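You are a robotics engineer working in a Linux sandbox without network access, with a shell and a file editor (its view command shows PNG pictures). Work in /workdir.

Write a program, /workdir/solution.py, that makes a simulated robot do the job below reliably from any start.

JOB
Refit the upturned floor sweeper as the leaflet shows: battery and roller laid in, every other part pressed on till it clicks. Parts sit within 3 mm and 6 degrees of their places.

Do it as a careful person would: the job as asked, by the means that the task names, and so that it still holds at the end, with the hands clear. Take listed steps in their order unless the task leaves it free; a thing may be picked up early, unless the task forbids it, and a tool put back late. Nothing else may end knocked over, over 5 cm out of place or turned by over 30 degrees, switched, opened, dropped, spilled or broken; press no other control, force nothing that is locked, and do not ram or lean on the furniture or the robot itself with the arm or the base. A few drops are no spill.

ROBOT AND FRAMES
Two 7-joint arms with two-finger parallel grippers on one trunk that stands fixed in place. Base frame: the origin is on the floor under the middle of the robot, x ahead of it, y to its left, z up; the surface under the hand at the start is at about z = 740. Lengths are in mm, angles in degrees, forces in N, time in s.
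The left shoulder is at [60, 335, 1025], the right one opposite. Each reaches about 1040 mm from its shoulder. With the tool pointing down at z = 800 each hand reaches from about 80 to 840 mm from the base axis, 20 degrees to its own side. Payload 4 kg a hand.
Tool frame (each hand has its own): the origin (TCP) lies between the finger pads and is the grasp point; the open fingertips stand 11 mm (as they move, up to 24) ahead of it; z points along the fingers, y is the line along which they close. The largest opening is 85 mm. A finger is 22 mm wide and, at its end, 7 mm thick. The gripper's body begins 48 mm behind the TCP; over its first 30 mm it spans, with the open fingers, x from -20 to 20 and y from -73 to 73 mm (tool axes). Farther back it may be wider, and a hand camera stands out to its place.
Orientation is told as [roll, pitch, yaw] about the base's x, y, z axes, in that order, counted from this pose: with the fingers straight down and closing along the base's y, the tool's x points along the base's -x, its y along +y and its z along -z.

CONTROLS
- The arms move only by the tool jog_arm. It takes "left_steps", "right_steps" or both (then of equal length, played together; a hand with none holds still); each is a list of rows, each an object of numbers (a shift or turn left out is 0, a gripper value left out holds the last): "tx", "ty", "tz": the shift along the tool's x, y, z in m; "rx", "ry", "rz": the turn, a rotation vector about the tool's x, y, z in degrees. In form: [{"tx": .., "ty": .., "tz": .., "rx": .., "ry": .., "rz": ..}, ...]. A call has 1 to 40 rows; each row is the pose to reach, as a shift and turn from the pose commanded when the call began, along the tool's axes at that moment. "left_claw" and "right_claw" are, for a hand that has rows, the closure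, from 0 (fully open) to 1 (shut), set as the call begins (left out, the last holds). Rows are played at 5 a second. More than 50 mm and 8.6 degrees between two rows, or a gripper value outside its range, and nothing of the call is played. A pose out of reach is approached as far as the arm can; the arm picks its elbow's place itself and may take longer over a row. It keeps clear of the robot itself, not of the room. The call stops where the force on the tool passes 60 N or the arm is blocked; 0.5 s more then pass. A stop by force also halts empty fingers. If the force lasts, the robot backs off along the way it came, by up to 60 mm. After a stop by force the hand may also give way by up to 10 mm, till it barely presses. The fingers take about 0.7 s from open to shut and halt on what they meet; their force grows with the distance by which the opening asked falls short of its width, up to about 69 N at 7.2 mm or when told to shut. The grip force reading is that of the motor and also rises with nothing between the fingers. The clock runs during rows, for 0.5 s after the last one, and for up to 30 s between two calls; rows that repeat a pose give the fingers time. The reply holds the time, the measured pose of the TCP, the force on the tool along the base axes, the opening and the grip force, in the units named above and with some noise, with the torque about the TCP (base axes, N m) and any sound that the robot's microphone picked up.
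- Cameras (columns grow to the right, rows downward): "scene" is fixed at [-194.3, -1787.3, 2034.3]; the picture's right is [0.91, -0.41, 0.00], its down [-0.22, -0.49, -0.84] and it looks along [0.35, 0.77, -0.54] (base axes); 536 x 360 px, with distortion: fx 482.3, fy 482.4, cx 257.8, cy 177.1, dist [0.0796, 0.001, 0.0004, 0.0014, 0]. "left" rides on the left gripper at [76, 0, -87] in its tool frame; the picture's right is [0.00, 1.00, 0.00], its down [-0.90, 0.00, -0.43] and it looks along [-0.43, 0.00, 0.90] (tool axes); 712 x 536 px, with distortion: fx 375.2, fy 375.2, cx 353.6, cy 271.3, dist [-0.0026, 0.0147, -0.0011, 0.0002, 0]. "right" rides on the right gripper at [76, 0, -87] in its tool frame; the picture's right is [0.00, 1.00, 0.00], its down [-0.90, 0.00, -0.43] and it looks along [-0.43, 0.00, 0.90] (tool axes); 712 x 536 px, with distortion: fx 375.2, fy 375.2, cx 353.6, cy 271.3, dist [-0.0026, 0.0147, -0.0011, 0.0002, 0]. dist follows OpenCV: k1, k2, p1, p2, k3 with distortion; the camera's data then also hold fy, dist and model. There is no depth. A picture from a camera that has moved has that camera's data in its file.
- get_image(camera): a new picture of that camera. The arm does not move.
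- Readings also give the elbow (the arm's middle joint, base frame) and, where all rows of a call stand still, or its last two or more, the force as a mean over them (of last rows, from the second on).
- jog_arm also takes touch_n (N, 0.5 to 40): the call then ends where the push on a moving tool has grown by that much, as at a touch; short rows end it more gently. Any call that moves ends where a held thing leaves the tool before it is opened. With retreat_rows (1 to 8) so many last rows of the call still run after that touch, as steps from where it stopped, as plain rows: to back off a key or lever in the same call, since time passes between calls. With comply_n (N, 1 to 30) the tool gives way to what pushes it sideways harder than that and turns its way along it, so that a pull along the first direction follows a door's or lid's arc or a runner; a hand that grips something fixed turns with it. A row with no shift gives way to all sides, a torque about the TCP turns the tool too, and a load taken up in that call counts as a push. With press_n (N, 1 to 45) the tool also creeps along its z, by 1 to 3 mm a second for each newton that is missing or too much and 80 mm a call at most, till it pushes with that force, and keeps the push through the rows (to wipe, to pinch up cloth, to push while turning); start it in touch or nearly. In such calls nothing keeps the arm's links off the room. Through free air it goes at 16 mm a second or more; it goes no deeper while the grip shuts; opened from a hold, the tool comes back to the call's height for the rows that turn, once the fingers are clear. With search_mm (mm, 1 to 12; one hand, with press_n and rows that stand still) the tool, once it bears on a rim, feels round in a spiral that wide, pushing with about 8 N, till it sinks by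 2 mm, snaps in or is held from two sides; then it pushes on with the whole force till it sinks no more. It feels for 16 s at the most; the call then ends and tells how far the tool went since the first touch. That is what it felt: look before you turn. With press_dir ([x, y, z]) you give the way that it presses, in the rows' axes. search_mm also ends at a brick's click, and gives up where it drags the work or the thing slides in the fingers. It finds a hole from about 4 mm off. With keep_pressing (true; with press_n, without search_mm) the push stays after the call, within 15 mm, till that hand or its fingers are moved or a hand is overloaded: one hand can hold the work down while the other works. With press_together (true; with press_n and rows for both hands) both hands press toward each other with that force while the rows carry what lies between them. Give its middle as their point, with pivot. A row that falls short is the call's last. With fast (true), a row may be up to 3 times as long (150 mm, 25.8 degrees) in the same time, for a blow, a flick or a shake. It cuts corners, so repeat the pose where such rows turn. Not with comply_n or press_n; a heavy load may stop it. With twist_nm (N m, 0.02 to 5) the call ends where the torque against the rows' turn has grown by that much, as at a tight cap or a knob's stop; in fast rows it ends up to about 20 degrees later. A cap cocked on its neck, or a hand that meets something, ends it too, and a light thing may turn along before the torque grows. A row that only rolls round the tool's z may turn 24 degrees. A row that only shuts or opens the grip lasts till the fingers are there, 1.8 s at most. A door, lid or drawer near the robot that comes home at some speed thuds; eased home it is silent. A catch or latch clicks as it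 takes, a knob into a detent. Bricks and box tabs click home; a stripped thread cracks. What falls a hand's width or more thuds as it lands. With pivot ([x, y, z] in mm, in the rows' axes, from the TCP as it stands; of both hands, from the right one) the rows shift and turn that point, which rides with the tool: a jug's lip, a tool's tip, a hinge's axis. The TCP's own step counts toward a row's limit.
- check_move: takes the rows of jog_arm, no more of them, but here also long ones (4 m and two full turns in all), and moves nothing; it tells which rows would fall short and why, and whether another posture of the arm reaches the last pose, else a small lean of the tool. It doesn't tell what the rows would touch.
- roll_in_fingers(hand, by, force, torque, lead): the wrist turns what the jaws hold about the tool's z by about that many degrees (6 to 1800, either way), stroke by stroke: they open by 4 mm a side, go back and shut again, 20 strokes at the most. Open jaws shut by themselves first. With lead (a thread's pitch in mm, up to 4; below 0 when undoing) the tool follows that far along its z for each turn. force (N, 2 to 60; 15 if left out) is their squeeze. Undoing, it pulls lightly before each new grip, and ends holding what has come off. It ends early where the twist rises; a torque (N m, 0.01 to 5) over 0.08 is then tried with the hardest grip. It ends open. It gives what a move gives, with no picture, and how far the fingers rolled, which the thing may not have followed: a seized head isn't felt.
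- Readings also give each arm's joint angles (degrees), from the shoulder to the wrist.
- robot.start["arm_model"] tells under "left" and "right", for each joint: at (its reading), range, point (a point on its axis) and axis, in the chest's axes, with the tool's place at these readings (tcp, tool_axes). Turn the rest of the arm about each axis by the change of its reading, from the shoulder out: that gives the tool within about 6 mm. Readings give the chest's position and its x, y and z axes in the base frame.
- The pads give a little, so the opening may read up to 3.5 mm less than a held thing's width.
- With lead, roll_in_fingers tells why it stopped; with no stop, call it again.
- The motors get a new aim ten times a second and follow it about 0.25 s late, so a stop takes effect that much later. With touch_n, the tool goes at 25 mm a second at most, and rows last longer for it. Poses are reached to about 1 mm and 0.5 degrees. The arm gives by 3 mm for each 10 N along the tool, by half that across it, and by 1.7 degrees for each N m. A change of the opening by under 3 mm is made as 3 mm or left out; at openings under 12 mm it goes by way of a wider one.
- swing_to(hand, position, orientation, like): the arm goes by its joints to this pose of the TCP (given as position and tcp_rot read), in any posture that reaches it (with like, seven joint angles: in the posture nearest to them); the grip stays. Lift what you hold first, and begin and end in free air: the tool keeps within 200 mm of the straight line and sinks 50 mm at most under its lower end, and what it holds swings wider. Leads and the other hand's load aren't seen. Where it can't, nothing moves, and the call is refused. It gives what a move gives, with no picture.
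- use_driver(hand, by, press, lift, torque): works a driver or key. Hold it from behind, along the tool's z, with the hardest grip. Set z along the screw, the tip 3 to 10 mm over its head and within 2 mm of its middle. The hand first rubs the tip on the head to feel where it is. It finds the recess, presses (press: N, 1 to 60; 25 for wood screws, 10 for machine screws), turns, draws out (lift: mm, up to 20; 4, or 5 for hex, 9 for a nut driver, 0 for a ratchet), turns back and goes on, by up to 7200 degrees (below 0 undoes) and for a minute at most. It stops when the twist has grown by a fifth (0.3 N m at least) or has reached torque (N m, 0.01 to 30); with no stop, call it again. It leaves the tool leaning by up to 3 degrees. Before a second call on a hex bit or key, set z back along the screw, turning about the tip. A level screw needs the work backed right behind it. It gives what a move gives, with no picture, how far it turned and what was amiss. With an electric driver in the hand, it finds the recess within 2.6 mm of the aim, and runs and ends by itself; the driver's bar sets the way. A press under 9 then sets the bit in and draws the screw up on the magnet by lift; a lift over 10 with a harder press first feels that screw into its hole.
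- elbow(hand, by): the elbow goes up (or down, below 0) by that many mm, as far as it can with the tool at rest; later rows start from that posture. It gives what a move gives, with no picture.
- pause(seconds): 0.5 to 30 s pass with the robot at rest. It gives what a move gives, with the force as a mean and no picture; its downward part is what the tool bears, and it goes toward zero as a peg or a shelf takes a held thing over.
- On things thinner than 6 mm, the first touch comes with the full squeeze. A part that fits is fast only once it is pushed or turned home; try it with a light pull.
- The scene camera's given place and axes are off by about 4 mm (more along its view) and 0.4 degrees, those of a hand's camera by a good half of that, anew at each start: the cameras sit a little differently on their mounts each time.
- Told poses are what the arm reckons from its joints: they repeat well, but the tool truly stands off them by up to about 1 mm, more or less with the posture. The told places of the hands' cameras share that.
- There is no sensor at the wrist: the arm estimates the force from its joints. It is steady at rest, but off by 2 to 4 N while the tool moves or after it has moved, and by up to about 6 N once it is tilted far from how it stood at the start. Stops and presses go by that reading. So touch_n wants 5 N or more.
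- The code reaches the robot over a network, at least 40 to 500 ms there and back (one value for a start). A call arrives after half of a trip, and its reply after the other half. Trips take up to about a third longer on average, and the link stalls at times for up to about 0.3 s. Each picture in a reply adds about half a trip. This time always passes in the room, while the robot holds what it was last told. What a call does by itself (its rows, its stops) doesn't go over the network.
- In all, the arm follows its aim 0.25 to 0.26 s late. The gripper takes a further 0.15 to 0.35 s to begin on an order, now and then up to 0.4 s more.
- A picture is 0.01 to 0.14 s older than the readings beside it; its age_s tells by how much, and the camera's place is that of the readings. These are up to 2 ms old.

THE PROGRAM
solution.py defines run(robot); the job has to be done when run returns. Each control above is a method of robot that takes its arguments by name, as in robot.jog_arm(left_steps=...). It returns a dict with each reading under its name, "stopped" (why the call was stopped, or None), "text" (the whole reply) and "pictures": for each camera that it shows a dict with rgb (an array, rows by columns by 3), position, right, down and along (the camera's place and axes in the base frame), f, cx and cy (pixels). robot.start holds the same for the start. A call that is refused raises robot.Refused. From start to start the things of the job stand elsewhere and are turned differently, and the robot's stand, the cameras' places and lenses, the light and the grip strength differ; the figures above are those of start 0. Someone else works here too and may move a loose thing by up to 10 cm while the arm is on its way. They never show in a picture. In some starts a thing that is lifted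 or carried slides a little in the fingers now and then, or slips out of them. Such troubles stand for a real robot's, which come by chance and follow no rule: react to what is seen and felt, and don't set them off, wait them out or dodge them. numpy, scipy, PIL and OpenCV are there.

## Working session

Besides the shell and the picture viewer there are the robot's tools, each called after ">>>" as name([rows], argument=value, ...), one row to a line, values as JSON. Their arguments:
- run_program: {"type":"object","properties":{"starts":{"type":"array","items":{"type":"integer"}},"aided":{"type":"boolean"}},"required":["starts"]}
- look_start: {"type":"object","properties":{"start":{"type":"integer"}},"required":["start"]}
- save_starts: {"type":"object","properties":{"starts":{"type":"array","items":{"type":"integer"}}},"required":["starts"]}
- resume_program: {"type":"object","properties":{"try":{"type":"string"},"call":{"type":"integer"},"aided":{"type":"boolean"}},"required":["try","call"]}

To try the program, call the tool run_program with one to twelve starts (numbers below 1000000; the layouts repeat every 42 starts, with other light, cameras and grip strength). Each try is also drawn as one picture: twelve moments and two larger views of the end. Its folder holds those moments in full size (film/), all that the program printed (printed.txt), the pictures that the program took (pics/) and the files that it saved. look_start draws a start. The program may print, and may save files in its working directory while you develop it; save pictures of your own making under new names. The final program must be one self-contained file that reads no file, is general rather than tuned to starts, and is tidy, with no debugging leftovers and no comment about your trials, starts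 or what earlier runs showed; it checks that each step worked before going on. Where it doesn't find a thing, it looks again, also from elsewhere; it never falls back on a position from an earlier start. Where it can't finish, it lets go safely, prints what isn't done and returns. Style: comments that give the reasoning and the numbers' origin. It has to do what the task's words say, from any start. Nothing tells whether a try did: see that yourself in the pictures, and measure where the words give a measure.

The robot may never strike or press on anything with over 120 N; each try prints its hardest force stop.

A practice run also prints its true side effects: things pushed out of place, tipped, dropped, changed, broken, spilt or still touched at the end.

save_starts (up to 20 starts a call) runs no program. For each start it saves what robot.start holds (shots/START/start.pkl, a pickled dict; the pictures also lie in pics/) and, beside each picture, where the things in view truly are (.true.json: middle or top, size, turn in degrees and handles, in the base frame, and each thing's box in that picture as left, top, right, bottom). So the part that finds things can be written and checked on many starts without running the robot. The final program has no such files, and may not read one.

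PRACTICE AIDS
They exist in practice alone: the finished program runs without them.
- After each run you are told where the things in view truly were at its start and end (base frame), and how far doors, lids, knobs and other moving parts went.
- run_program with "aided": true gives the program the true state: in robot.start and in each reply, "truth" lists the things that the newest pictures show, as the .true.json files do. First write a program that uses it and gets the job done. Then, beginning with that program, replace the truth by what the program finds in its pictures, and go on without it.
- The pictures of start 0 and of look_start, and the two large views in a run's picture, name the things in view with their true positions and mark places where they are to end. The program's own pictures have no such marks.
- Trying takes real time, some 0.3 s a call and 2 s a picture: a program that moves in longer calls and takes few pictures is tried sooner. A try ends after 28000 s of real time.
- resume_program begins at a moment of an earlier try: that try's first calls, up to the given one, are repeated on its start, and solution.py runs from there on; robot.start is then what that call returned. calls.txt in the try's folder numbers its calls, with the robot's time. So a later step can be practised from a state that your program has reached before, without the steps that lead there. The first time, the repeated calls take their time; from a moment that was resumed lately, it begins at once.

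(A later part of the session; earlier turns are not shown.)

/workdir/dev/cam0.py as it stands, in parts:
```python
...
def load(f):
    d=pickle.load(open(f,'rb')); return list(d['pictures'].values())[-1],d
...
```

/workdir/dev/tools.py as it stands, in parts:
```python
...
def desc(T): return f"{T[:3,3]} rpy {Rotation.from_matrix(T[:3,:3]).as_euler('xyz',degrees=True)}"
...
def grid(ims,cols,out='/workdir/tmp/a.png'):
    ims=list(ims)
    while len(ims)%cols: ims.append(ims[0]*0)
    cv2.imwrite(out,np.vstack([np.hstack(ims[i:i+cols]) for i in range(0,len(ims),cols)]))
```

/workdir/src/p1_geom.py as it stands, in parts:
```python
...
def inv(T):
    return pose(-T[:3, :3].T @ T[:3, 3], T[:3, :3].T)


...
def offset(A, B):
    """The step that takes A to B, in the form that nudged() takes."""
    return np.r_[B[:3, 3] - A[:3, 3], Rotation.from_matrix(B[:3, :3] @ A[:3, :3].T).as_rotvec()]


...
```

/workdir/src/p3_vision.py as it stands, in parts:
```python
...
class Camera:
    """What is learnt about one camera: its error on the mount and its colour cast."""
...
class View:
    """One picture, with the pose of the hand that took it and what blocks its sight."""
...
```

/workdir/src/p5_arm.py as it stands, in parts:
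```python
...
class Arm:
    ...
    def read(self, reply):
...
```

>>> run_program(starts=[2,3,5,7,10,13,14,17,22,27,29,30], aided=true)

```text
start 2: the program ran to its end; ended at 48 s after 30 calls; force stops 0; side effects: none; picture: runs/010_start2/film.png
truly, at the start (base frame, mm): floor sweeper middle [584.0, -14.0, 775.0], turned -93.0 degrees; battery pack middle [683.0, 225.0, 776.0], turned -90.0 degrees; brush roller middle [488.0, 480.0, 757.0], turned 174.0 degrees; battery cover middle [694.0, -279.0, 761.0], turned -93.0 degrees; roller guard middle [547.0, -374.0, 759.0], turned -3.0 degrees; drive unit middle [439.0, 261.0, 779.0], turned 139.0 degrees; side brush middle [591.0, 225.0, 759.0], turned -90.0 degrees; drive unit middle [487.0, -268.0, 788.0], turned -3.0 degrees; side brush middle [603.0, -274.0, 759.0], turned -93.0 degrees; ball castor middle [796.0, 326.0, 757.0], turned 74.0 degrees; roller board middle [580.0, 260.0, 749.0], turned -90.0 degrees; guard board middle [590.0, -314.0, 749.0], turned -93.0 degrees
truly, at the end (base frame, mm): floor sweeper middle [584.0, -14.0, 775.0], turned -93.0 degrees; battery pack middle [683.0, 225.0, 776.0], turned -90.0 degrees; brush roller middle [488.0, 480.0, 757.0], turned 174.0 degrees; battery cover middle [694.0, -279.0, 761.0], turned -93.0 degrees; roller guard middle [547.0, -374.0, 759.0], turned -3.0 degrees; drive unit middle [439.0, 261.0, 779.0], turned 139.0 degrees; side brush middle [591.0, 225.0, 759.0], turned -90.0 degrees; drive unit middle [487.0, -268.0, 788.0], turned -3.0 degrees; side brush middle [603.0, -274.0, 759.0], turned -93.0 degrees; ball castor middle [796.0, 326.0, 757.0], turned 74.0 degrees; guard board middle [590.0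, -314.0, 749.0], turned -93.0 degrees; roller board middle [580.0, 260.0, 749.0], turned -90.0 degrees
left True [0.62 0.24] [0.62 0.24] 2.7 [-31.1, 18.0, -29.0, 88.5, 8.8, 75.9, 161.3] []
right True [0.65 0.37] [0.65 0.37] 4.8 [-30.9, 17.6, -28.1, 88.9, 8.2, 75.4, 162.0] []
left True [1.91 0.3 ] [1.35 0.33] 7.1 [-10.5, 37.2, -28.6, 59.1, 16.9, 87.6, 151.1] []
left True [1.69 0.22] [0.59 0.14] 10.7 [-20.1, 29.6, -11.9, 68.8, 6.1, 82.1, 98.7] []
left True [1.12 0.24] [0.92 0.14] 13.7 [13.7, 33.4, -15.6, 62.7, 8.8, 84.9, 62.2] []
left True [1.22 0.3 ] [0.54 0.17] 17.7 [32.0, 31.5, 3.0, 64.8, -1.6, 83.6, -29.0] []
left True [0.71 0.37] [0.32 0.3 ] 21.0 [34.8, 29.3, 25.5, 70.4, -12.4, 82.7, -101.0] []
left True [0.37 0.28] [0.32 0.23] 24.2 [5.3, 23.8, 8.5, 77.4, -3.5, 78.9, 3.3] []
left True [0.86 0.32] [0.92 0.22] 27.6 [-22.9, 5.6, 2.9, 94.3, -0.4, 79.9, 115.9] []
right True [1.36 0.58] [1.   0.24] 29.3 [-9.7, 37.2, -27.7, 58.9, 16.8, 87.6, 150.8] []
right True [1.39 0.3 ] [0.73 0.3 ] 32.1 [-20.3, 29.2, -11.3, 69.1, 5.4, 82.0, 99.5] []
right True [1.1  0.22] [0.95 0.37] 34.5 [14.1, 33.5, -15.1, 62.7, 8.5, 84.7, 62.4] []
right True [1.3  0.22] [0.55 0.33] 37.8 [32.0, 31.6, 3.5, 64.4, -2.0, 83.9, -28.8] []
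right True [0.55 0.36] [0.32 0.31] 41.0 [35.2, 29.4, 26.1, 70.4, -12.8, 82.9, -100.2] []
right True [0.49 0.22] [0.37 0.17] 44.2 [5.8, 23.8, 9.2, 77.4, -3.8, 78.9, 3.5] []
right True [0.37 0.33] [0.51 0.2 ] 47.5 [-22.6, 5.7, 3.4, 94.3, -0.5, 79.9, 115.9] []

start 3: the program ran to its end; ended at 46 s after 30 calls; force stops 0; side effects: none; picture: runs/010_start3/film.png
truly, at the start (base frame, mm): floor sweeper middle [572.0, -23.0, 775.0], turned -92.0 degrees; battery pack middle [616.0, 217.0, 776.0], turned -92.0 degrees; brush roller middle [487.0, 361.0, 774.0], turned -103.0 degrees; battery cover middle [644.0, -267.0, 761.0], turned -84.0 degrees; roller guard middle [514.0, -383.0, 759.0], turned 6.0 degrees; drive unit middle [399.0, 223.0, 779.0], turned 80.0 degrees; side brush middle [524.0, 220.0, 759.0], turned -92.0 degrees; drive unit middle [431.0, -279.0, 779.0], turned -88.0 degrees; side brush middle [554.0, -277.0, 759.0], turned -84.0 degrees; ball castor middle [681.0, 421.0, 757.0], turned -107.0 degrees; guard board middle [547.0, -317.0, 749.0], turned -84.0 degrees; roller board middle [514.0, 255.0, 749.0], turned -92.0 degrees
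truly, at the end (base frame, mm): floor sweeper middle [572.0, -23.0, 775.0], turned -92.0 degrees; battery pack middle [616.0, 217.0, 776.0], turned -92.0 degrees; brush roller middle [487.0, 361.0, 774.0], turned -103.0 degrees; battery cover middle [644.0, -267.0, 761.0], turned -84.0 degrees; roller guard middle [514.0, -383.0, 759.0], turned 6.0 degrees; drive unit middle [399.0, 223.0, 779.0], turned 80.0 degrees; side brush middle [524.0, 220.0, 759.0], turned -92.0 degrees; drive unit middle [431.0, -279.0, 779.0], turned -88.0 degrees; side brush middle [554.0, -277.0, 759.0], turned -84.0 degrees; ball castor middle [681.0, 421.0, 757.0], turned -107.0 degrees; guard board middle [547.0, -317.0, 749.0], turned -84.0 degrees; roller board middle [514.0, 255.0, 749.0], turned -92.0 degrees
left True [0.32 0.22] [0.32 0.22] 1.6 [-20.3, 16.1, -13.7, 89.1, 3.7, 75.2, 166.1] []
right True [0.64 0.33] [0.64 0.33] 3.3 [-54.4, 30.9, -71.5, 88.1, 29.3, 82.0, 141.4] []
left True [0.54 0.62] [0.3  0.46] 5.1 [-4.2, 35.7, -15.6, 58.8, 9.6, 86.9, 155.7] []
left True [0.52 0.42] [0.71 0.36] 8.2 [-12.2, 28.6, 2.5, 69.6, -1.2, 81.7, 104.8] []
left True [0.95 0.45] [1.15 0.46] 10.7 [21.3, 32.5, -1.2, 63.2, 1.1, 84.3, 67.5] []
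left True [0.99 0.6 ] [0.32 0.22] 14.1 [39.3, 31.6, 16.5, 65.2, -8.3, 84.0, -24.7] []
left True [0.24 0.36] [0.51 0.2 ] 17.6 [41.8, 30.9, 38.1, 71.0, -18.5, 83.8, -95.8] []
left True [0.6  0.25] [0.79 0.24] 21.0 [13.3, 24.7, 21.3, 77.2, -8.7, 79.9, 7.9] []
left True [0.99 0.36] [0.58 0.3 ] 24.4 [-12.8, 5.6, 14.4, 94.4, -1.7, 80.2, 117.5] []
right True [0.46 0.68] [0.45 0.36] 26.1 [-20.5, 45.6, -59.9, 57.6, 38.5, 94.8, 138.4] []
right True [0.46 0.33] [0.3  0.14] 29.1 [-37.5, 35.4, -46.3, 68.5, 25.0, 85.5, 85.0] []
right True [0.37 0.41] [0.17 0.33] 31.6 [1.0, 38.9, -45.0, 61.9, 26.8, 88.7, 50.3] []
right True [0.91 0.64] [0.81 0.37] 35.1 [17.2, 33.5, -25.2, 64.5, 13.8, 84.1, -40.1] []
right True [0.77 0.45] [0.71 0.24] 38.6 [17.3, 28.8, -5.0, 69.4, 2.0, 82.0, -111.9] []
right True [1.31 0.28] [0.88 0.24] 42.3 [-14.0, 25.6, -22.3, 76.6, 9.4, 79.4, -8.0] []
right True [1.14 0.51] [0.85 0.42] 45.8 [-53.4, 7.5, -31.8, 93.5, 3.8, 79.7, 111.3] []

start 5: the program ran to its end; ended at 46 s after 30 calls; force stops 0; side effects: none; picture: runs/010_start5/film.png
truly, at the start (base frame, mm): floor sweeper middle [614.0, 9.0, 775.0], turned -90.0 degrees; battery pack middle [677.0, 266.0, 776.0], turned -88.0 degrees; brush roller middle [551.0, 453.0, 757.0], turned 179.0 degrees; battery cover middle [697.0, -227.0, 761.0], turned -90.0 degrees; roller guard middle [555.0, -329.0, 759.0], turned 0.0 degrees; drive unit middle [473.0, 283.0, 779.0], turned 93.0 degrees; side brush middle [585.0, 263.0, 759.0], turned -88.0 degrees; drive unit middle [466.0, -231.0, 779.0], turned 115.0 degrees; side brush middle [605.0, -227.0, 759.0], turned -90.0 degrees; ball castor middle [671.0, 363.0, 763.0], turned -88.0 degrees; roller board middle [573.0, 297.0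, 749.0], turned -88.0 degrees; guard board middle [595.0, -267.0, 749.0], turned -90.0 degrees
truly, at the end (base frame, mm): floor sweeper middle [614.0, 9.0, 775.0], turned -90.0 degrees; battery pack middle [677.0, 266.0, 776.0], turned -88.0 degrees; brush roller middle [551.0, 453.0, 757.0], turned 179.0 degrees; battery cover middle [697.0, -227.0, 761.0], turned -90.0 degrees; roller guard middle [555.0, -329.0, 759.0], turned 0.0 degrees; drive unit middle [473.0, 283.0, 779.0], turned 93.0 degrees; side brush middle [585.0, 263.0, 759.0], turned -88.0 degrees; drive unit middle [466.0, -231.0, 779.0], turned 115.0 degrees; side brush middle [605.0, -227.0, 759.0], turned -90.0 degrees; ball castor middle [671.0, 363.0, 763.0], turned -88.0 degrees; roller board middle [573.0, 297.0, 749.0], turned -88.0 degrees; guard board middle [595.0, -267.0, 749.0], turned -90.0 degrees
left True [1.08 0.37] [1.08 0.37] 1.8 [-41.2, 20.6, -43.8, 88.6, 14.3, 76.5, 156.1] []
right True [0.44 0.33] [0.44 0.33] 3.9 [-28.3, 17.4, -24.6, 88.7, 7.1, 75.5, 162.8] []
left True [1.68 0.22] [1.02 0.22] 5.8 [-14.7, 39.8, -40.0, 58.3, 24.4, 89.4, 146.5] []
left True [1.19 0.32] [0.85 0.1 ] 8.7 [-26.7, 30.9, -23.5, 68.5, 11.9, 82.9, 94.5] []
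left True [0.95 0.33] [0.42 0.37] 11.3 [9.4, 34.9, -24.9, 61.9, 14.2, 86.1, 58.5] []
left True [0.4 0.2] [0.14 0.24] 14.8 [27.5, 31.7, -5.3, 64.7, 2.9, 83.6, -32.4] []
left True [0.46 0.22] [0.54 0.22] 18.1 [29.3, 28.6, 15.5, 70.2, -7.5, 82.1, -104.4] []
left True [0.68 0.32] [0.22 0.44] 21.2 [-0.6, 24.1, -0.6, 76.8, 0.2, 79.1, 0.3] []
left True [0.72 0.61] [0.67 0.42] 24.4 [-31.2, 5.8, -6.2, 94.2, 0.3, 79.5, 115.0] []
right True [1.75 0.33] [1.5  0.28] 26.7 [-8.7, 36.7, -25.0, 58.6, 14.9, 87.6, 152.3] []
right True [1.72 0.36] [0.22 0.1 ] 30.4 [-18.3, 29.2, -8.5, 69.3, 4.4, 81.7, 100.5] []
right True [0.51 0.1 ] [0.46 0.14] 33.2 [15.2, 33.2, -12.8, 62.7, 7.0, 84.8, 63.4] []
right True [1.18 0.41] [1.1  0.33] 36.5 [34.4, 31.8, 7.7, 64.3, -4.0, 84.2, -27.8] []
right True [0.67 0.41] [0.87 0.25] 39.7 [36.1, 29.7, 27.8, 70.5, -13.6, 82.9, -99.4] []
right True [0.72 0.47] [0.59 0.45] 42.8 [6.5, 23.8, 10.7, 77.4, -4.7, 79.0, 4.4] []
right True [0.88 0.22] [0.95 0.3 ] 46.2 [-21.2, 5.8, 4.6, 94.2, -0.6, 79.9, 115.8] []

start 7: the program ran to its end; ended at 53 s after 30 calls; force stops 0; side effects: none; picture: runs/010_start7/film.png
truly, at the start (base frame, mm): floor sweeper middle [610.0, -34.0, 775.0], turned -91.0 degrees; battery pack middle [730.0, 218.0, 776.0], turned -100.0 degrees; brush roller middle [617.0, 362.0, 775.0], turned 174.0 degrees; battery cover middle [724.0, -271.0, 761.0], turned -86.0 degrees; roller guard middle [540.0, -425.0, 759.0], turned 137.0 degrees; drive unit middle [519.0, 264.0, 779.0], turned 102.0 degrees; side brush middle [639.0, 234.0, 759.0], turned -100.0 degrees; drive unit middle [490.0, -290.0, 779.0], turned -176.0 degrees; side brush middle [633.0, -278.0, 759.0], turned -86.0 degrees; ball castor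 middle [736.0, 360.0, 762.0], turned 38.0 degrees; roller board middle [635.0, 270.0, 749.0], turned -100.0 degrees; guard board middle [625.0, -318.0, 749.0], turned -86.0 degrees
truly, at the end (base frame, mm): floor sweeper middle [610.0, -34.0, 775.0], turned -91.0 degrees; brush roller middle [617.0, 362.0, 775.0], turned 174.0 degrees; roller guard middle [540.0, -425.0, 759.0], turned 137.0 degrees; drive unit middle [519.0, 264.0, 779.0], turned 102.0 degrees; side brush middle [639.0, 234.0, 759.0], turned -100.0 degrees; drive unit middle [490.0, -290.0, 779.0], turned -176.0 degrees; ball castor middle [736.0, 360.0, 762.0], turned 38.0 degrees; guard board middle [625.0, -318.0, 749.0], turned -86.0 degrees
left True [0.33 0.2 ] [0.33 0.2 ] 1.9 [-27.5, 17.3, -23.8, 88.6, 7.1, 75.8, 162.9] []
right True [0.71 0.22] [0.71 0.22] 4.0 [-54.1, 31.6, -72.1, 87.8, 30.1, 82.8, 140.7] []
left True [2.14 0.22] [1.91 0.3 ] 6.4 [-8.2, 36.7, -24.3, 59.1, 14.5, 86.9, 152.6] []
left True [1.81 0.17] [0.73 0.32] 9.9 [-18.3, 29.2, -7.8, 68.9, 3.7, 82.1, 100.9] []
left True [1.3  0.45] [0.75 0.14] 13.0 [16.9, 32.8, -9.8, 63.1, 5.8, 84.5, 64.2] []
left True [0.83 0.33] [0.41 0.36] 16.9 [34.8, 31.6, 8.5, 64.7, -4.3, 84.0, -27.4] []
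left True [0.24 0.41] [0.57 0.2 ] 20.8 [36.8, 29.7, 28.7, 70.4, -13.7, 83.0, -99.5] []
left True [0.57 0.28] [0.  0.2] 24.7 [8.2, 24.1, 13.2, 77.1, -5.5, 79.6, 5.0] []
left True [0.59 0.14] [0.59 0.25] 28.7 [-19.3, 5.8, 6.8, 94.1, -0.7, 80.0, 116.1] []
right True [1.24 0.28] [0.75 0.1 ] 30.7 [-21.5, 45.4, -61.1, 58.9, 38.8, 93.7, 137.7] []
right True [1.53 0.33] [1.07 0.32] 34.2 [-38.0, 36.0, -47.3, 68.1, 25.6, 85.8, 85.0] []
right True [0.68 0.42] [0.5 0.2] 37.3 [0.9, 39.4, -45.6, 61.4, 27.0, 89.4, 50.3] []
right True [0.73 0.36] [0.97 0.3 ] 41.2 [17.2, 33.8, -25.6, 64.1, 14.0, 84.8, -40.4] []
right True [0.41 0.28] [0.88 0.22] 45.0 [17.1, 28.9, -5.5, 69.4, 2.5, 81.8, -112.1] []
right True [0.61 0.36] [0.35 0.35] 48.9 [-14.5, 26.0, -23.1, 76.2, 9.9, 79.8, -7.9] []
right True [0.62 0.6 ] [0.71 0.28] 52.6 [-54.4, 7.8, -32.9, 93.1, 3.8, 80.1, 110.9] []

start 10: the program ran to its end; ended at 56 s after 32 calls; force stops 0; side effects: none; picture: runs/010_start10/film.png
truly, at the start (base frame, mm): floor sweeper middle [535.0, 56.0, 775.0], turned -89.0 degrees; battery pack middle [615.0, 342.0, 776.0], turned -87.0 degrees; brush roller middle [488.0, 460.0, 775.0], turned 40.0 degrees; battery cover middle [633.0, -187.0, 761.0], turned -92.0 degrees; roller guard middle [399.0, -329.0, 755.0], turned 94.0 degrees; drive unit middle [392.0, 300.0, 779.0], turned 144.0 degrees; side brush middle [523.0, 337.0, 759.0], turned -87.0 degrees; drive unit middle [426.0, -181.0, 788.0], turned -2.0 degrees; side brush middle [542.0, -184.0, 759.0], turned -92.0 degrees; ball castor middle [606.0, 439.0, 763.0], turned -87.0 degrees; roller board middle [510.0, 372.0, 749.0], turned -87.0 degrees; guard board middle [530.0, -224.0, 749.0], turned -92.0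 degrees; sweeper leaflet middle [842.0, 138.0, 873.0], turned -101.0 degrees
truly, at the end (base frame, mm): floor sweeper middle [535.0, 56.0, 775.0], turned -89.0 degrees; battery pack middle [615.0, 342.0, 776.0], turned -87.0 degrees; brush roller middle [488.0, 460.0, 775.0], turned 40.0 degrees; roller guard middle [399.0, -329.0, 755.0], turned 94.0 degrees; drive unit middle [392.0, 300.0, 779.0], turned 144.0 degrees; side brush middle [523.0, 337.0, 759.0], turned -87.0 degrees; drive unit middle [426.0, -181.0, 788.0], turned -2.0 degrees; ball castor middle [606.0, 439.0, 763.0], turned -87.0 degrees; roller board middle [510.0, 372.0, 749.0], turned -87.0 degrees; guard board middle [530.0, -224.0, 749.0], turned -92.0 degrees
left True [0.55 0.46] [0.4  0.24] 10.9 [-25.8, 17.1, -21.2, 88.6, 5.9, 75.6, 164.1] []
right True [0.51 0.17] [0.51 0.17] 13.0 [-33.9, 18.6, -32.9, 88.4, 10.1, 76.1, 160.1] []
left True [0.87 0.64] [0.7  0.42] 14.7 [-6.3, 36.5, -20.1, 58.3, 11.9, 87.5, 153.9] []
left True [1.12 0.42] [0.65 0.16] 17.6 [-15.6, 28.7, -3.7, 69.6, 2.1, 81.6, 102.2] []
left True [1.71 0.37] [1.17 0.32] 20.9 [17.9, 32.6, -7.1, 63.2, 4.0, 84.2, 65.9] []
left True [1.28 0.22] [0.97 0.12] 24.9 [36.1, 31.5, 10.9, 65.1, -5.9, 83.7, -26.1] []
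left True [0.62 0.32] [0.63 0.23] 28.2 [39.0, 30.4, 32.9, 70.3, -15.9, 83.8, -98.3] []
left True [0.5  0.46] [0.39 0.31] 31.5 [9.5, 24.2, 14.9, 77.1, -6.0, 79.5, 5.6] []
left True [0.85 0.25] [0.68 0.35] 34.5 [-18.1, 5.7, 8.4, 94.1, -1.0, 80.3, 116.4] []
right True [0.22 0.22] [0.54 0.14] 36.9 [-11.8, 37.7, -31.8, 59.2, 18.9, 87.6, 149.7] []
right True [1.06 0.14] [0.71 0.2 ] 40.5 [-22.2, 29.8, -15.2, 69.0, 7.4, 82.1, 97.9] []
right True [0.66 0.1 ] [0.24 0.22] 42.8 [12.4, 33.8, -18.3, 62.6, 10.2, 85.2, 61.3] []
right True [0.3 0.2] [0.54 0.22] 46.0 [30.8, 31.6, 0.8, 64.6, -0.3, 83.7, -30.1] []
right True [0.55 0.44] [0.17 0.25] 49.3 [32.5, 28.8, 21.3, 70.7, -10.4, 82.0, -102.4] []
right True [0.75 0.37] [0.59 0.28] 52.6 [2.8, 23.8, 4.7, 77.4, -2.1, 78.7, 2.2] []
right True [0.83 0.42] [0.79 0.24] 55.7 [-26.3, 5.8, -0.9, 94.0, -0.2, 79.9, 115.4] []

start 13: the program ran to its end; ended at 46 s after 30 calls; force stops 0; side effects: none; picture: runs/010_start13/film.png
truly, at the start (base frame, mm): floor sweeper middle [535.0, -15.0, 775.0], turned -90.0 degrees; battery pack middle [621.0, 228.0, 776.0], turned -91.0 degrees; brush roller middle [363.0, 466.0, 757.0], turned -142.0 degrees; battery cover middle [627.0, -275.0, 761.0], turned -86.0 degrees; roller guard middle [492.0, -386.0, 759.0], turned 4.0 degrees; drive unit middle [374.0, 258.0, 779.0], turned 147.0 degrees; side brush middle [528.0, 230.0, 759.0], turned -91.0 degrees; drive unit middle [644.0, -387.0, 779.0], turned -59.0 degrees; side brush middle [536.0, -281.0, 759.0], turned -86.0 degrees; ball castor middle [586.0, 423.0, 757.0], turned 101.0 degrees; guard board middle [528.0, -321.0, 749.0], turned -86.0 degrees; roller board middle [518.0, 265.0, 749.0], turned -91.0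 degrees
truly, at the end (base frame, mm): floor sweeper middle [535.0, -15.0, 775.0], turned -90.0 degrees; battery pack middle [621.0, 228.0, 776.0], turned -91.0 degrees; brush roller middle [363.0, 466.0, 757.0], turned -142.0 degrees; roller guard middle [492.0, -386.0, 759.0], turned 4.0 degrees; drive unit middle [374.0, 258.0, 779.0], turned 147.0 degrees; side brush middle [528.0, 230.0, 759.0], turned -91.0 degrees; drive unit middle [644.0, -387.0, 779.0], turned -59.0 degrees; side brush middle [536.0, -281.0, 759.0], turned -86.0 degrees; ball castor middle [586.0, 423.0, 757.0], turned 101.0 degrees; guard board middle [528.0, -321.0, 749.0], turned -86.0 degrees; roller board middle [518.0, 265.0, 749.0], turned -91.0 degrees
left True [1.36 0.14] [1.36 0.14] 2.7 [-18.5, 16.1, -11.7, 89.1, 3.3, 75.3, 166.5] []
right True [1.07 0.2 ] [1.07 0.2 ] 4.3 [-50.5, 26.3, -61.4, 88.1, 23.2, 79.4, 147.4] []
left True [1.14 0.22] [2.34 0.17] 6.1 [-3.6, 35.3, -13.9, 59.3, 8.1, 86.3, 156.4] []
left True [2.06 0.1 ] [0.36 0.14] 9.5 [-11.5, 28.9, 4.2, 69.0, -2.1, 82.2, 105.6] []
left True [1.27 0.1 ] [1.09 0.17] 12.7 [21.5, 32.4, 0.1, 63.2, -0.1, 84.4, 68.7] []
left True [1.68 0.22] [0.71 0.25] 16.7 [40.8, 32.0, 19.4, 65.1, -10.2, 84.4, -23.3] []
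left True [0.83 0.51] [0.54 0.37] 19.8 [42.8, 31.6, 41.1, 70.8, -20.7, 84.7, -94.3] []
left True [0.55 0.33] [0.1 0.1] 23.1 [14.0, 24.3, 22.1, 77.9, -9.0, 79.3, 8.1] []
left True [0.41 0.3 ] [0.42 0.28] 26.3 [-10.8, 5.6, 16.7, 94.4, -1.9, 80.2, 117.9] []
right True [0.73 0.17] [0.87 0.17] 27.9 [-19.2, 43.1, -52.9, 58.3, 33.1, 92.0, 141.3] []
right True [0.96 0.22] [0.88 0.24] 30.7 [-33.9, 33.7, -38.5, 68.1, 20.5, 84.7, 88.4] []
right True [1.63 0.14] [0.92 0.14] 33.4 [3.3, 37.1, -38.3, 62.4, 21.9, 87.0, 53.4] []
right True [1.28 0.37] [0.54 0.25] 36.6 [21.1, 32.8, -17.1, 64.2, 9.0, 84.1, -36.3] []
right True [1.06 0.22] [0.71 0.17] 39.9 [22.1, 28.5, 3.0, 69.7, -1.6, 81.8, -109.3] []
right True [0.44 0.  ] [0.54 0.17] 43.1 [-9.2, 25.0, -14.4, 76.5, 6.2, 79.3, -5.1] []
right True [0.66 0.32] [0.97 0.22] 46.1 [-44.6, 6.8, -21.7, 93.4, 2.3, 80.0, 112.7] []

start 14: the program ran to its end; ended at 61 s after 32 calls; force stops 0; side effects: none; picture: runs/010_start14/film.png
truly, at the start (base frame, mm): floor sweeper middle [593.0, 102.0, 775.0], turned -88.0 degrees; battery pack middle [675.0, 386.0, 776.0], turned -87.0 degrees; brush roller middle [508.0, 594.0, 757.0], turned -171.0 degrees; battery cover middle [682.0, -130.0, 761.0], turned -90.0 degrees; roller guard middle [543.0, -280.0, 757.0], turned 152.0 degrees; drive unit middle [451.0, 324.0, 779.0], turned -129.0 degrees; side brush middle [583.0, 382.0, 759.0], turned -87.0 degrees; drive unit middle [464.0, -131.0, 779.0], turned -25.0 degrees; side brush middle [591.0, -130.0, 759.0], turned -90.0 degrees; ball castor middle [668.0, 483.0, 763.0], turned -87.0 degrees; roller board middle [570.0, 417.0, 749.0], turned -87.0 degrees; guard board middle [580.0, -170.0, 749.0], turned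 -90.0 degrees
truly, at the end (base frame, mm): floor sweeper middle [593.0, 102.0, 775.0], turned -88.0 degrees; battery pack middle [675.0, 386.0, 776.0], turned -87.0 degrees; brush roller middle [508.0, 594.0, 757.0], turned -171.0 degrees; roller guard middle [543.0, -280.0, 757.0], turned 152.0 degrees; drive unit middle [451.0, 324.0, 779.0], turned -129.0 degrees; side brush middle [583.0, 382.0, 759.0], turned -87.0 degrees; drive unit middle [464.0, -131.0, 779.0], turned -25.0 degrees; ball castor middle [668.0, 483.0, 763.0], turned -87.0 degrees; roller board middle [570.0, 417.0, 749.0], turned -87.0 degrees
left True [0.35 0.33] [0.35 0.19] 11.3 [-16.3, 15.8, -8.6, 89.2, 2.6, 75.1, 167.0] []
right True [1.14 0.22] [1.14 0.22] 14.1 [-18.2, 16.0, -10.9, 89.1, 3.1, 75.3, 166.7] []
left True [0.71 0.57] [0.84 0.41] 16.2 [-2.4, 35.4, -11.4, 58.7, 6.6, 86.9, 157.8] []
left True [1.39 0.59] [0.6  0.28] 19.4 [-9.4, 28.5, 7.1, 69.7, -3.0, 81.7, 105.8] []
left True [0.66 0.42] [0.81 0.27] 23.0 [23.2, 32.2, 3.0, 63.6, -1.5, 84.0, 69.7] []
left True [0.55 0.33] [1.24 0.39] 26.6 [42.3, 32.3, 22.7, 65.0, -11.9, 84.9, -22.0] []
left True [0.91 0.37] [0.85 0.06] 30.9 [45.1, 32.2, 44.4, 71.0, -21.9, 84.9, -93.2] []
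left True [0.87 0.24] [1.48 0.19] 34.6 [15.4, 24.8, 24.7, 77.3, -10.4, 80.2, 9.1] []
left True [0.79 0.36] [0.84 0.23] 38.2 [-10.3, 5.5, 17.4, 94.6, -2.0, 80.0, 117.9] []
right True [1.   0.17] [0.28 0.14] 39.9 [-2.3, 35.0, -11.1, 59.4, 6.5, 86.1, 157.8] []
right True [0.54 0.28] [0.67 0.32] 43.1 [-10.7, 28.6, 5.2, 69.6, -2.5, 81.8, 105.5] []
right True [1.19 0.25] [1.2  0.14] 46.1 [22.0, 32.5, 0.6, 62.9, -0.4, 84.6, 68.7] []
right True [1.37 0.14] [0.17 0.14] 49.7 [40.9, 32.2, 20.3, 64.9, -10.7, 84.7, -22.5] []
right True [0.62 0.22] [0.54 0.3 ] 53.4 [43.7, 31.7, 42.0, 70.9, -20.6, 84.7, -94.5] []
right True [0.57 0.37] [0.73 0.22] 57.0 [14.9, 24.8, 23.9, 77.3, -9.8, 80.1, 9.0] []
right True [0.24 0.14] [0.86 0.22] 60.6 [-10.7, 5.8, 16.4, 94.3, -1.6, 80.3, 117.2] []

start 17: the program ran to its end; ended at 57 s after 30 calls; force stops 0; side effects: none; picture: runs/010_start17/film.png
truly, at the start (base frame, mm): floor sweeper middle [573.0, -80.0, 775.0], turned -92.0 degrees; battery pack middle [674.0, 161.0, 776.0], turned -97.0 degrees; brush roller middle [539.0, 276.0, 775.0], turned -7.0 degrees; battery cover middle [707.0, -326.0, 761.0], turned -91.0 degrees; roller guard middle [563.0, -426.0, 759.0], turned -1.0 degrees; drive unit middle [445.0, 198.0, 779.0], turned 139.0 degrees; side brush middle [582.0, 172.0, 759.0], turned -97.0 degrees; drive unit middle [473.0, -333.0, 779.0], turned -154.0 degrees; side brush middle [616.0, -324.0, 759.0], turned -91.0 degrees; ball castor middle [687.0, 311.0, 755.0], turned 95.0 degrees; roller board middle [576.0, 208.0, 749.0], turned -97.0 degrees; guard board middle [604.0, -364.0, 749.0], turned -91.0 degrees; sweeper leaflet middle [850.0, -14.0, 873.0], turned -92.0 degrees
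truly, at the end (base frame, mm): floor sweeper middle [573.0, -80.0, 775.0], turned -92.0 degrees; battery pack middle [674.0, 161.0, 776.0], turned -97.0 degrees; brush roller middle [539.0, 276.0, 775.0], turned -7.0 degrees; battery cover middle [707.0, -326.0, 761.0], turned -91.0 degrees; roller guard middle [563.0, -426.0, 759.0], turned -1.0 degrees; drive unit middle [445.0, 198.0, 779.0], turned 139.0 degrees; side brush middle [582.0, 172.0, 759.0], turned -97.0 degrees; drive unit middle [473.0, -333.0, 779.0], turned -154.0 degrees; side brush middle [616.0, -324.0, 759.0], turned -91.0 degrees; ball castor middle [687.0, 311.0, 755.0], turned 95.0 degrees; guard board middle [604.0, -364.0, 749.0], turned -91.0 degrees
left True [1.21 0.1 ] [1.21 0.1 ] 3.0 [-34.3, 18.7, -33.9, 88.5, 10.7, 76.0, 159.3] []
right True [0.86 0.2 ] [0.86 0.2 ] 5.3 [-56.1, 35.7, -79.7, 88.1, 35.0, 85.4, 135.7] []
left True [1.9  0.17] [0.94 0.25] 8.6 [-12.4, 37.7, -32.7, 59.2, 19.3, 87.7, 149.8] []
left True [0.71 0.55] [0.3  0.37] 12.1 [-22.6, 29.8, -15.8, 69.0, 7.7, 82.1, 97.3] []
left True [1.16 0.41] [0.88 0.1 ] 15.0 [12.2, 34.1, -18.9, 62.5, 10.6, 85.3, 61.3] []
left True [0.81 0.1 ] [0.33 0.14] 19.7 [30.3, 31.7, 0.2, 64.3, -0.2, 84.0, -30.1] []
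left True [0.51 0.22] [0.54 0.3 ] 23.6 [32.3, 29.1, 20.8, 70.2, -10.1, 82.4, -102.4] []
left True [0.52 0.37] [0.65 0.17] 27.2 [2.9, 23.7, 4.4, 77.4, -1.6, 78.7, 1.4] []
left True [0.81 0.28] [0.54 0.33] 31.3 [-26.7, 6.1, -1.3, 93.8, -0.1, 80.2, 115.3] []
right True [1.3  0.35] [1.48 0.28] 33.9 [-22.6, 48.4, -68.1, 57.8, 44.3, 97.1, 135.2] []
right True [0.58 0.3 ] [1.27 0.1 ] 37.4 [-40.5, 38.6, -55.2, 67.9, 31.0, 88.2, 81.1] []
right True [1.31 0.1 ] [0.46 0.14] 40.3 [-1.2, 40.7, -50.7, 61.8, 30.4, 89.8, 48.1] []
right True [0.99 0.14] [0.91 0.24] 45.0 [14.5, 35.1, -31.4, 63.4, 17.4, 85.8, -42.5] []
right True [1.02 0.36] [0.32 0.41] 48.8 [14.2, 29.2, -10.8, 69.2, 5.2, 82.3, -114.7] []
right True [0.32 0.54] [0.   0.14] 52.8 [-18.0, 26.7, -29.1, 76.4, 12.9, 79.8, -10.2] []
right True [0.65 0.22] [0.65 0.3 ] 56.5 [-64.1, 9.5, -45.4, 92.8, 6.7, 80.6, 107.9] []

start 22: the program ran to its end; ended at 49 s after 30 calls; force stops 0; side effects: none; picture: runs/010_start22/film.png
truly, at the start (base frame, mm): floor sweeper middle [543.0, 110.0, 775.0], turned -90.0 degrees; battery pack middle [625.0, 389.0, 776.0], turned -85.0 degrees; brush roller middle [523.0, 465.0, 775.0], turned 1.0 degrees; battery cover middle [654.0, -133.0, 761.0], turned -90.0 degrees; roller guard middle [512.0, -235.0, 759.0], turned 0.0 degrees; drive unit middle [390.0, 321.0, 779.0], turned -131.0 degrees; side brush middle [533.0, 381.0, 759.0], turned -85.0 degrees; drive unit middle [415.0, -153.0, 779.0], turned 171.0 degrees; side brush middle [563.0, -133.0, 759.0], turned -90.0 degrees; ball castor middle [687.0, 514.0, 759.0], turned -118.0 degrees; roller board middle [520.0, 415.0, 749.0], turned -85.0 degrees; guard board middle [552.0, -173.0, 749.0],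 turned -90.0 degrees; sweeper leaflet middle [841.0, 215.0, 873.0], turned -97.0 degrees
truly, at the end (base frame, mm): floor sweeper middle [543.0, 110.0, 775.0], turned -90.0 degrees; battery pack middle [625.0, 389.0, 776.0], turned -85.0 degrees; brush roller middle [523.0, 465.0, 775.0], turned 1.0 degrees; battery cover middle [654.0, -133.0, 761.0], turned -90.0 degrees; roller guard middle [512.0, -235.0, 759.0], turned 0.0 degrees; drive unit middle [390.0, 321.0, 779.0], turned -131.0 degrees; side brush middle [533.0, 381.0, 759.0], turned -85.0 degrees; drive unit middle [415.0, -153.0, 779.0], turned 171.0 degrees; side brush middle [563.0, -133.0, 759.0], turned -90.0 degrees; ball castor middle [687.0, 514.0, 759.0], turned -118.0 degrees; roller board middle [520.0, 415.0, 749.0], turned -85.0 degrees
left True [0.79 0.3 ] [0.79 0.3 ] 1.4 [-38.6, 19.8, -39.8, 88.5, 12.7, 76.4, 157.7] []
right True [0.32 0.28] [0.32 0.28] 4.2 [-23.2, 16.7, -17.9, 88.7, 5.2, 75.6, 164.6] []
left True [0.91 0.37] [0.83 0.22] 6.3 [-13.6, 39.0, -37.0, 58.7, 22.4, 88.8, 147.4] []
left True [1.89 0.25] [1.35 0.22] 9.4 [-25.1, 30.3, -20.5, 68.6, 10.4, 82.6, 96.0] []
left True [2.08 0.42] [0.79 0.33] 12.3 [10.7, 34.6, -22.5, 62.3, 12.9, 85.6, 59.4] []
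left True [1.  0.3] [0.36 0.14] 15.9 [28.5, 31.6, -3.1, 64.5, 1.7, 83.7, -31.6] []
left True [0.62 0.22] [0.5  0.17] 19.5 [30.7, 28.8, 17.7, 70.2, -8.3, 82.2, -104.0] []
left True [0.71 0.24] [0.5  0.22] 23.2 [0.8, 24.0, 1.5, 76.9, -0.5, 79.1, 0.9] []
left True [1.1  0.41] [0.64 0.43] 26.6 [-29.0, 5.7, -4.1, 94.3, 0.5, 79.7, 115.0] []
right True [0.59 0.3 ] [0.46 0.36] 28.3 [-6.2, 35.7, -19.4, 59.5, 11.5, 86.4, 154.4] []
right True [0.3 0.3] [0.24 0.2 ] 31.6 [-14.4, 28.9, -1.3, 69.2, 0.6, 81.9, 103.4] []
right True [1.19 0.41] [1.12 0.36] 34.4 [18.5, 32.8, -6.5, 62.9, 3.9, 84.4, 65.5] []
right True [1.22 0.54] [0.2  0.24] 38.0 [37.5, 31.3, 13.0, 65.4, -6.4, 83.7, -25.4] []
right True [0.45 0.22] [0.4 0.1] 41.6 [40.3, 30.5, 35.3, 70.8, -17.3, 83.6, -97.0] []
right True [0.86 0.25] [0.58 0.22] 45.5 [10.5, 24.3, 17.0, 77.2, -7.1, 79.7, 6.3] []
right True [0.42 0.14] [0.62 0.1 ] 49.3 [-16.1, 5.7, 10.4, 94.2, -1.1, 80.1, 116.6] []

start 27: the program ran to its end; ended at 47 s after 30 calls; force stops 0; side effects: none; picture: runs/010_start27/film.png
truly, at the start (base frame, mm): floor sweeper middle [546.0, -17.0, 775.0], turned -88.0 degrees; battery pack middle [613.0, 233.0, 776.0], turned -88.0 degrees; brush roller middle [544.0, 377.0, 772.0], turned -84.0 degrees; battery cover middle [631.0, -278.0, 761.0], turned -87.0 degrees; roller guard middle [494.0, -386.0, 759.0], turned 3.0 degrees; drive unit middle [375.0, 378.0, 774.0], turned 92.0 degrees; side brush middle [520.0, 229.0, 759.0], turned -88.0 degrees; drive unit middle [424.0, -288.0, 788.0], turned 3.0 degrees; side brush middle [539.0, -282.0, 759.0], turned -87.0 degrees; ball castor middle [606.0, 330.0, 763.0], turned -88.0 degrees; guard board middle [531.0, -322.0, 749.0],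 turned -87.0 degrees; roller board middle [508.0, 264.0, 749.0], turned -88.0 degrees; sweeper leaflet middle [846.0, -49.0, 873.0], turned -88.0 degrees
truly, at the end (base frame, mm): floor sweeper middle [546.0, -17.0, 775.0], turned -88.0 degrees; battery pack middle [613.0, 233.0, 776.0], turned -88.0 degrees; brush roller middle [544.0, 377.0, 772.0], turned -84.0 degrees; battery cover middle [631.0, -278.0, 761.0], turned -87.0 degrees; roller guard middle [494.0, -386.0, 759.0], turned 3.0 degrees; drive unit middle [375.0, 378.0, 774.0], turned 92.0 degrees; side brush middle [520.0, 229.0, 759.0], turned -88.0 degrees; drive unit middle [424.0, -288.0, 788.0], turned 3.0 degrees; side brush middle [539.0, -282.0, 759.0], turned -87.0 degrees; ball castor middle [606.0, 330.0, 763.0], turned -88.0 degrees; guard board middle [531.0, -322.0, 749.0], turned -87.0 degrees; roller board middle [508.0, 264.0, 749.0], turned -88.0 degrees
left True [0.36 0.17] [0.36 0.17] 2.5 [-55.0, 33.7, -75.9, 87.8, 32.6, 84.1, 138.1] []
right True [0.6  0.42] [0.6  0.42] 4.2 [-49.9, 25.6, -59.8, 88.1, 22.0, 78.9, 148.5] []
left True [1.88 0.33] [1.62 0.28] 6.6 [-22.1, 46.6, -63.8, 58.2, 40.9, 95.3, 136.8] []
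left True [1.86 0.55] [0.61 0.37] 10.0 [-39.2, 37.7, -51.9, 67.7, 28.9, 87.3, 82.8] []
left True [1.16 0.28] [0.87 0.14] 12.6 [-0.8, 39.9, -49.2, 62.4, 29.2, 88.9, 48.5] []
left True [0.2  0.33] [0.87 0.22] 15.9 [15.9, 34.6, -28.5, 63.5, 15.8, 85.6, -41.5] []
left True [0.75 0.32] [0.17 0.33] 18.9 [15.6, 28.8, -8.0, 69.6, 3.6, 81.7, -113.1] []
left True [0.7  0.57] [0.73 0.33] 22.2 [-16.2, 26.1, -25.6, 76.5, 10.8, 79.4, -9.1] []
left True [0.65 0.55] [0.51 0.22] 25.5 [-60.0, 8.3, -40.0, 93.3, 5.4, 79.8, 109.7] []
right True [1.36 0.59] [1.21 0.41] 27.0 [-18.5, 43.0, -51.5, 58.0, 32.2, 92.2, 141.8] []
right True [1.42 0.33] [0.3  0.14] 29.9 [-33.3, 33.4, -37.2, 68.0, 19.9, 84.6, 88.9] []
right True [1.44 0.32] [1.6  0.25] 33.1 [3.4, 36.9, -37.5, 62.5, 21.6, 86.9, 54.1] []
right True [1.27 0.36] [0.65 0.3 ] 37.1 [21.7, 32.8, -16.4, 63.9, 8.5, 84.4, -36.5] []
right True [0.78 0.42] [0.41 0.17] 40.4 [22.4, 28.8, 3.5, 69.2, -1.8, 82.3, -109.4] []
right True [0.14 0.42] [0.3 0.3] 43.7 [-8.1, 24.8, -12.3, 76.5, 4.9, 79.3, -3.7] []
right True [1.22 0.42] [1.24 0.22] 46.9 [-42.5, 6.5, -19.0, 93.7, 1.9, 79.8, 113.2] []

start 29: the program ran to its end; ended at 58 s after 30 calls; force stops 0; side effects: none; picture: runs/010_start29/film.png
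truly, at the start (base frame, mm): floor sweeper middle [664.0, -29.0, 775.0], turned 94.0 degrees; battery pack middle [733.0, 225.0, 776.0], turned -90.0 degrees; brush roller middle [868.0, 348.0, 757.0], turned -88.0 degrees; battery cover middle [727.0, -290.0, 761.0], turned -96.0 degrees; roller guard middle [575.0, -377.0, 759.0], turned -6.0 degrees; drive unit middle [625.0, 336.0, 779.0], turned 73.0 degrees; side brush middle [641.0, 225.0, 759.0], turned -90.0 degrees; drive unit middle [525.0, -286.0, 779.0], turned 163.0 degrees; side brush middle [636.0, -280.0, 759.0], turned -96.0 degrees; ball castor middle [730.0, 322.0, 763.0], turned -90.0 degrees; roller board middle [630.0, 260.0, 749.0], turned -90.0 degrees; guard board middle [621.0, -319.0, 749.0], turned -96.0 degrees
truly, at the end (base frame, mm): floor sweeper middle [664.0, -29.0, 775.0], turned 94.0 degrees; battery pack middle [733.0, 225.0, 776.0], turned -90.0 degrees; brush roller middle [868.0, 348.0, 757.0], turned -88.0 degrees; battery cover middle [727.0, -290.0, 761.0], turned -96.0 degrees; roller guard middle [575.0, -377.0, 759.0], turned -6.0 degrees; drive unit middle [625.0, 336.0, 779.0], turned 73.0 degrees; side brush middle [641.0, 225.0, 759.0], turned -90.0 degrees; drive unit middle [525.0, -286.0, 779.0], turned 163.0 degrees; side brush middle [636.0, -280.0, 759.0], turned -96.0 degrees; ball castor middle [730.0, 322.0, 763.0], turned -90.0 degrees; guard board middle [621.0, -319.0, 749.0], turned -96.0 degrees
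left True [0.46 0.17] [0.46 0.17] 2.1 [-33.1, 18.3, -31.8, 88.6, 9.7, 75.8, 160.2] []
right True [1.27 0.2 ] [1.27 0.2 ] 4.8 [-51.7, 27.6, -64.3, 88.0, 24.9, 80.1, 145.7] []
left True [0.5  0.25] [0.24 0.1 ] 8.1 [-11.2, 37.7, -30.9, 58.9, 18.4, 87.9, 150.3] []
left True [1.11 0.14] [1.15 0.1 ] 11.9 [-21.8, 29.6, -14.3, 68.9, 7.0, 82.3, 98.5] []
left True [1.09 0.2 ] [0.5  0.22] 15.1 [13.0, 33.8, -17.5, 62.4, 9.8, 85.1, 61.5] []
left True [0.9  0.37] [0.51 0.17] 19.9 [31.1, 31.4, 1.5, 65.0, -0.6, 83.4, -30.0] []
left True [0.54 0.37] [0.17 0.22] 23.9 [33.1, 28.9, 22.0, 70.5, -10.5, 82.1, -102.1] []
left True [0.81 0.1 ] [0.86 0.24] 28.0 [3.3, 24.1, 5.4, 76.8, -2.2, 79.3, 2.1] []
left True [0.76 0.51] [0.32 0.35] 32.0 [-25.9, 5.7, -0.2, 94.2, -0.4, 79.9, 115.8] []
right True [1.05 0.24] [1.27 0.25] 34.7 [-19.8, 43.7, -55.0, 58.1, 34.5, 92.8, 140.5] []
right True [1.78 0.37] [0.87 0.24] 39.0 [-34.6, 34.5, -40.6, 68.0, 21.8, 85.1, 87.7] []
right True [1.31 0.32] [0.82 0.14] 42.1 [3.0, 37.6, -39.6, 61.9, 23.0, 87.7, 52.5] []
right True [1.15 0.22] [0.89 0.33] 46.0 [19.7, 33.2, -20.3, 63.9, 10.9, 84.8, -38.1] []
right True [0.97 0.28] [1.05 0.33] 49.9 [21.0, 28.6, 1.5, 69.7, -1.0, 81.6, -109.4] []
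right True [1.04 0.41] [0.32 0.24] 54.0 [-10.5, 24.8, -16.4, 76.9, 6.9, 78.9, -5.7] []
right True [1.06 0.36] [0.95 0.17] 58.1 [-46.4, 6.9, -23.8, 93.5, 2.7, 79.8, 112.6] []

start 30: the program ran to its end; ended at 49 s after 30 calls; force stops 0; side effects: none; picture: runs/010_start30/film.png
truly, at the start (base frame, mm): floor sweeper middle [573.0, 18.0, 775.0], turned -89.0 degrees; battery pack middle [683.0, 262.0, 776.0], turned -101.0 degrees; brush roller middle [555.0, 554.0, 757.0], turned -5.0 degrees; battery cover middle [682.0, -230.0, 761.0], turned -90.0 degrees; roller guard middle [633.0, -385.0, 755.0], turned -22.0 degrees; drive unit middle [465.0, 257.0, 779.0], turned -101.0 degrees; side brush middle [592.0, 279.0, 759.0], turned -101.0 degrees; drive unit middle [486.0, -319.0, 779.0], turned 45.0 degrees; side brush middle [591.0, -230.0, 759.0], turned -90.0 degrees; ball castor middle [698.0, 358.0, 763.0], turned -101.0 degrees; guard board middle [580.0, -270.0, 749.0], turned -90.0 degrees; roller board middle [588.0, 316.0, 749.0], turned -101.0 degrees
truly, at the end (base frame, mm): floor sweeper middle [573.0, 18.0, 775.0], turned -89.0 degrees; battery pack middle [683.0, 262.0, 776.0], turned -101.0 degrees; brush roller middle [555.0, 554.0, 757.0], turned -5.0 degrees; roller guard middle [633.0, -385.0, 755.0], turned -22.0 degrees; drive unit middle [465.0, 257.0, 779.0], turned -101.0 degrees; side brush middle [592.0, 279.0, 759.0], turned -101.0 degrees; drive unit middle [486.0, -319.0, 779.0], turned 45.0 degrees; side brush middle [591.0, -230.0, 759.0], turned -90.0 degrees; ball castor middle [698.0, 358.0, 763.0], turned -101.0 degrees; roller board middle [588.0, 316.0, 749.0], turned -101.0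 degrees; guard board middle [580.0, -270.0, 749.0], turned -90.0 degrees
left True [0.22 0.28] [0.22 0.28] 1.5 [-19.8, 16.2, -13.1, 88.9, 3.5, 75.4, 166.3] []
right True [0.86 0.1 ] [0.86 0.1 ] 3.5 [-41.3, 20.8, -44.4, 88.4, 14.8, 76.8, 155.5] []
left True [0.82 0.25] [0.9  0.14] 6.0 [-4.4, 35.1, -15.3, 59.9, 9.0, 85.8, 156.1] []
left True [1.5  0.22] [0.81 0.17] 9.7 [-11.6, 28.8, 3.2, 69.2, -1.5, 82.0, 104.8] []
left True [2.1  0.22] [1.37 0.37] 12.8 [21.0, 32.3, -0.9, 63.2, 0.5, 84.4, 68.3] []
left True [1.14 0.42] [0.42 0.14] 16.9 [39.1, 31.8, 16.7, 65.1, -9.1, 84.1, -24.1] []
left True [0.55 0.1 ] [0.81 0.22] 20.2 [41.8, 31.2, 38.6, 70.7, -19.1, 84.3, -95.5] []
left True [0.73 0.1 ] [0.9  0.14] 23.7 [13.6, 24.3, 21.5, 77.7, -8.9, 79.6, 7.9] []
left True [0.84 0.64] [0.64 0.52] 27.1 [-12.7, 5.5, 14.6, 94.7, -1.9, 79.8, 117.9] []
right True [1.5  0.46] [0.94 0.45] 28.6 [-14.8, 40.1, -40.5, 58.2, 24.6, 89.8, 146.3] []
right True [0.75 0.58] [0.66 0.14] 31.6 [-26.9, 30.5, -24.0, 69.1, 12.5, 82.3, 94.3] []
right True [1.28 0.1 ] [0.83 0.17] 34.9 [8.9, 34.8, -25.5, 62.3, 14.3, 85.8, 58.6] []
right True [0.81 0.17] [0.22 0.2 ] 38.0 [27.4, 32.0, -5.7, 64.3, 3.1, 83.9, -32.5] []
right True [0.82 0.1 ] [0.7  0.22] 42.1 [29.1, 28.8, 15.1, 69.9, -7.3, 82.3, -104.7] []
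right True [0.91 0.22] [0.58 0.14] 45.2 [-0.9, 24.0, -0.8, 76.9, 0.2, 79.1, 0.1] []
right True [0.49 0.1 ] [0.71 0.22] 48.5 [-31.1, 6.1, -6.7, 93.8, 0.8, 80.1, 114.4] []
```

```bash
cd /workdir && ls -la --time-style=full-iso runs/010_start*/survey.pkl | awk '{print $7,$9}' | head -12; cat > dev/t8.py <<'E'
exec(open('/workdir/dev/tools.py').read())
ims=[]
for s in (2,3,5,7,10,13,14,17,22,27,29,30):
    d=pickle.load(open(f'runs/010_start{s}/survey.pkl','rb'))
    ims+=[cv2.resize(d[i][1]['rgb'][:400,:,::-1],(400,225),interpolation=cv2.INTER_AREA) for i in (9,15)]
    M=[inv(t)@View(p,Camera(),t,w).told for h,p,t,w,_ in d if h=='left']
    if s<6: print(np.array([offset(M[0],m)*[1,1,1,57,57,57] for m in M]), desc(M[0]), d[3][1]['right'],d[3][1]['position'])
grid(ims,4)
E
python dev/t8.py
```

```text
20:16:37.762026513 runs/010_start10/survey.pkl
20:16:13.554025356 runs/010_start13/survey.pkl
20:16:01.074024759 runs/010_start14/survey.pkl
20:15:55.642024500 runs/010_start17/survey.pkl
20:16:11.858025275 runs/010_start2/survey.pkl
20:16:33.998026333 runs/010_start22/survey.pkl
20:16:13.962025375 runs/010_start27/survey.pkl
20:15:52.978024372 runs/010_start29/survey.pkl
20:16:09.102025143 runs/010_start3/survey.pkl
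20:15:49.754024218 runs/010_start30/survey.pkl
20:16:32.798026276 runs/010_start5/survey.pkl
20:16:34.998026381 runs/010_start7/survey.pkl
[[ 0.    0.    0.    0.    0.    0.  ]
 [-0.25 -0.32 -0.17 -0.05  0.04  0.03]
 [-0.02  0.19  0.06  0.06 -0.02 -0.02]
 [ 0.   -1.1  -0.16  0.05 -0.06 -0.02]
 [-0.2  -0.95  0.14 -0.03 -0.05 -0.02]
 [ 1.2  -0.85 -0.23  0.05 -0.09  0.05]
 [ 0.9   0.02 -0.07  0.07  0.06  0.05]
 [ 1.1  -1.4   0.07  0.07 -0.06 -0.05]] [ 75.2    0.53 -86.1 ] rpy [-25.47   0.04  89.96] [0.34 0.94 0.  ] [ 397.3 -375.5 1126.6]
[[ 0.    0.    0.    0.    0.    0.  ]
 [ 0.28 -0.07  0.1  -0.04 -0.03 -0.02]
 [ 0.31  0.17  0.32  0.25  0.03  0.11]
 [ 0.75  1.08  0.27  0.07 -0.17  0.03]
 [ 0.8   1.27 -0.24  0.04 -0.03  0.04]
 [ 0.09  1.89  0.32  0.1  -0.18  0.08]
 [-0.9   1.16 -0.1   0.11  0.    0.11]
 [ 0.15  1.25  0.37  0.19 -0.2  -0.08]] [ 75.7   -0.97 -86.3 ] rpy [-25.39   0.09  89.97] [0.34 0.94 0.  ] [ 398.8 -374.6 1126. ]
[[ 0.    0.    0.    0.    0.    0.  ]
 [-0.15 -0.83  0.07 -0.1   0.05  0.02]
 [ 0.16 -0.22 -0.27 -0.02 -0.03 -0.05]
 [-0.4  -0.99  0.1  -0.06 -0.05  0.05]
 [-0.05 -1.25  0.   -0.13  0.14 -0.01]
 [ 0.6  -1.93 -0.04 -0.1  -0.    0.02]
 [ 1.4  -0.75 -0.2  -0.01 -0.07 -0.18]
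 [ 0.8  -2.28 -0.   -0.03  0.01 -0.07]] [ 75.3    1.13 -86.1 ] rpy [-25.48  -0.06  90.  ] [0.34 0.94 0.  ] [ 398.5 -375.  1126.7]
```

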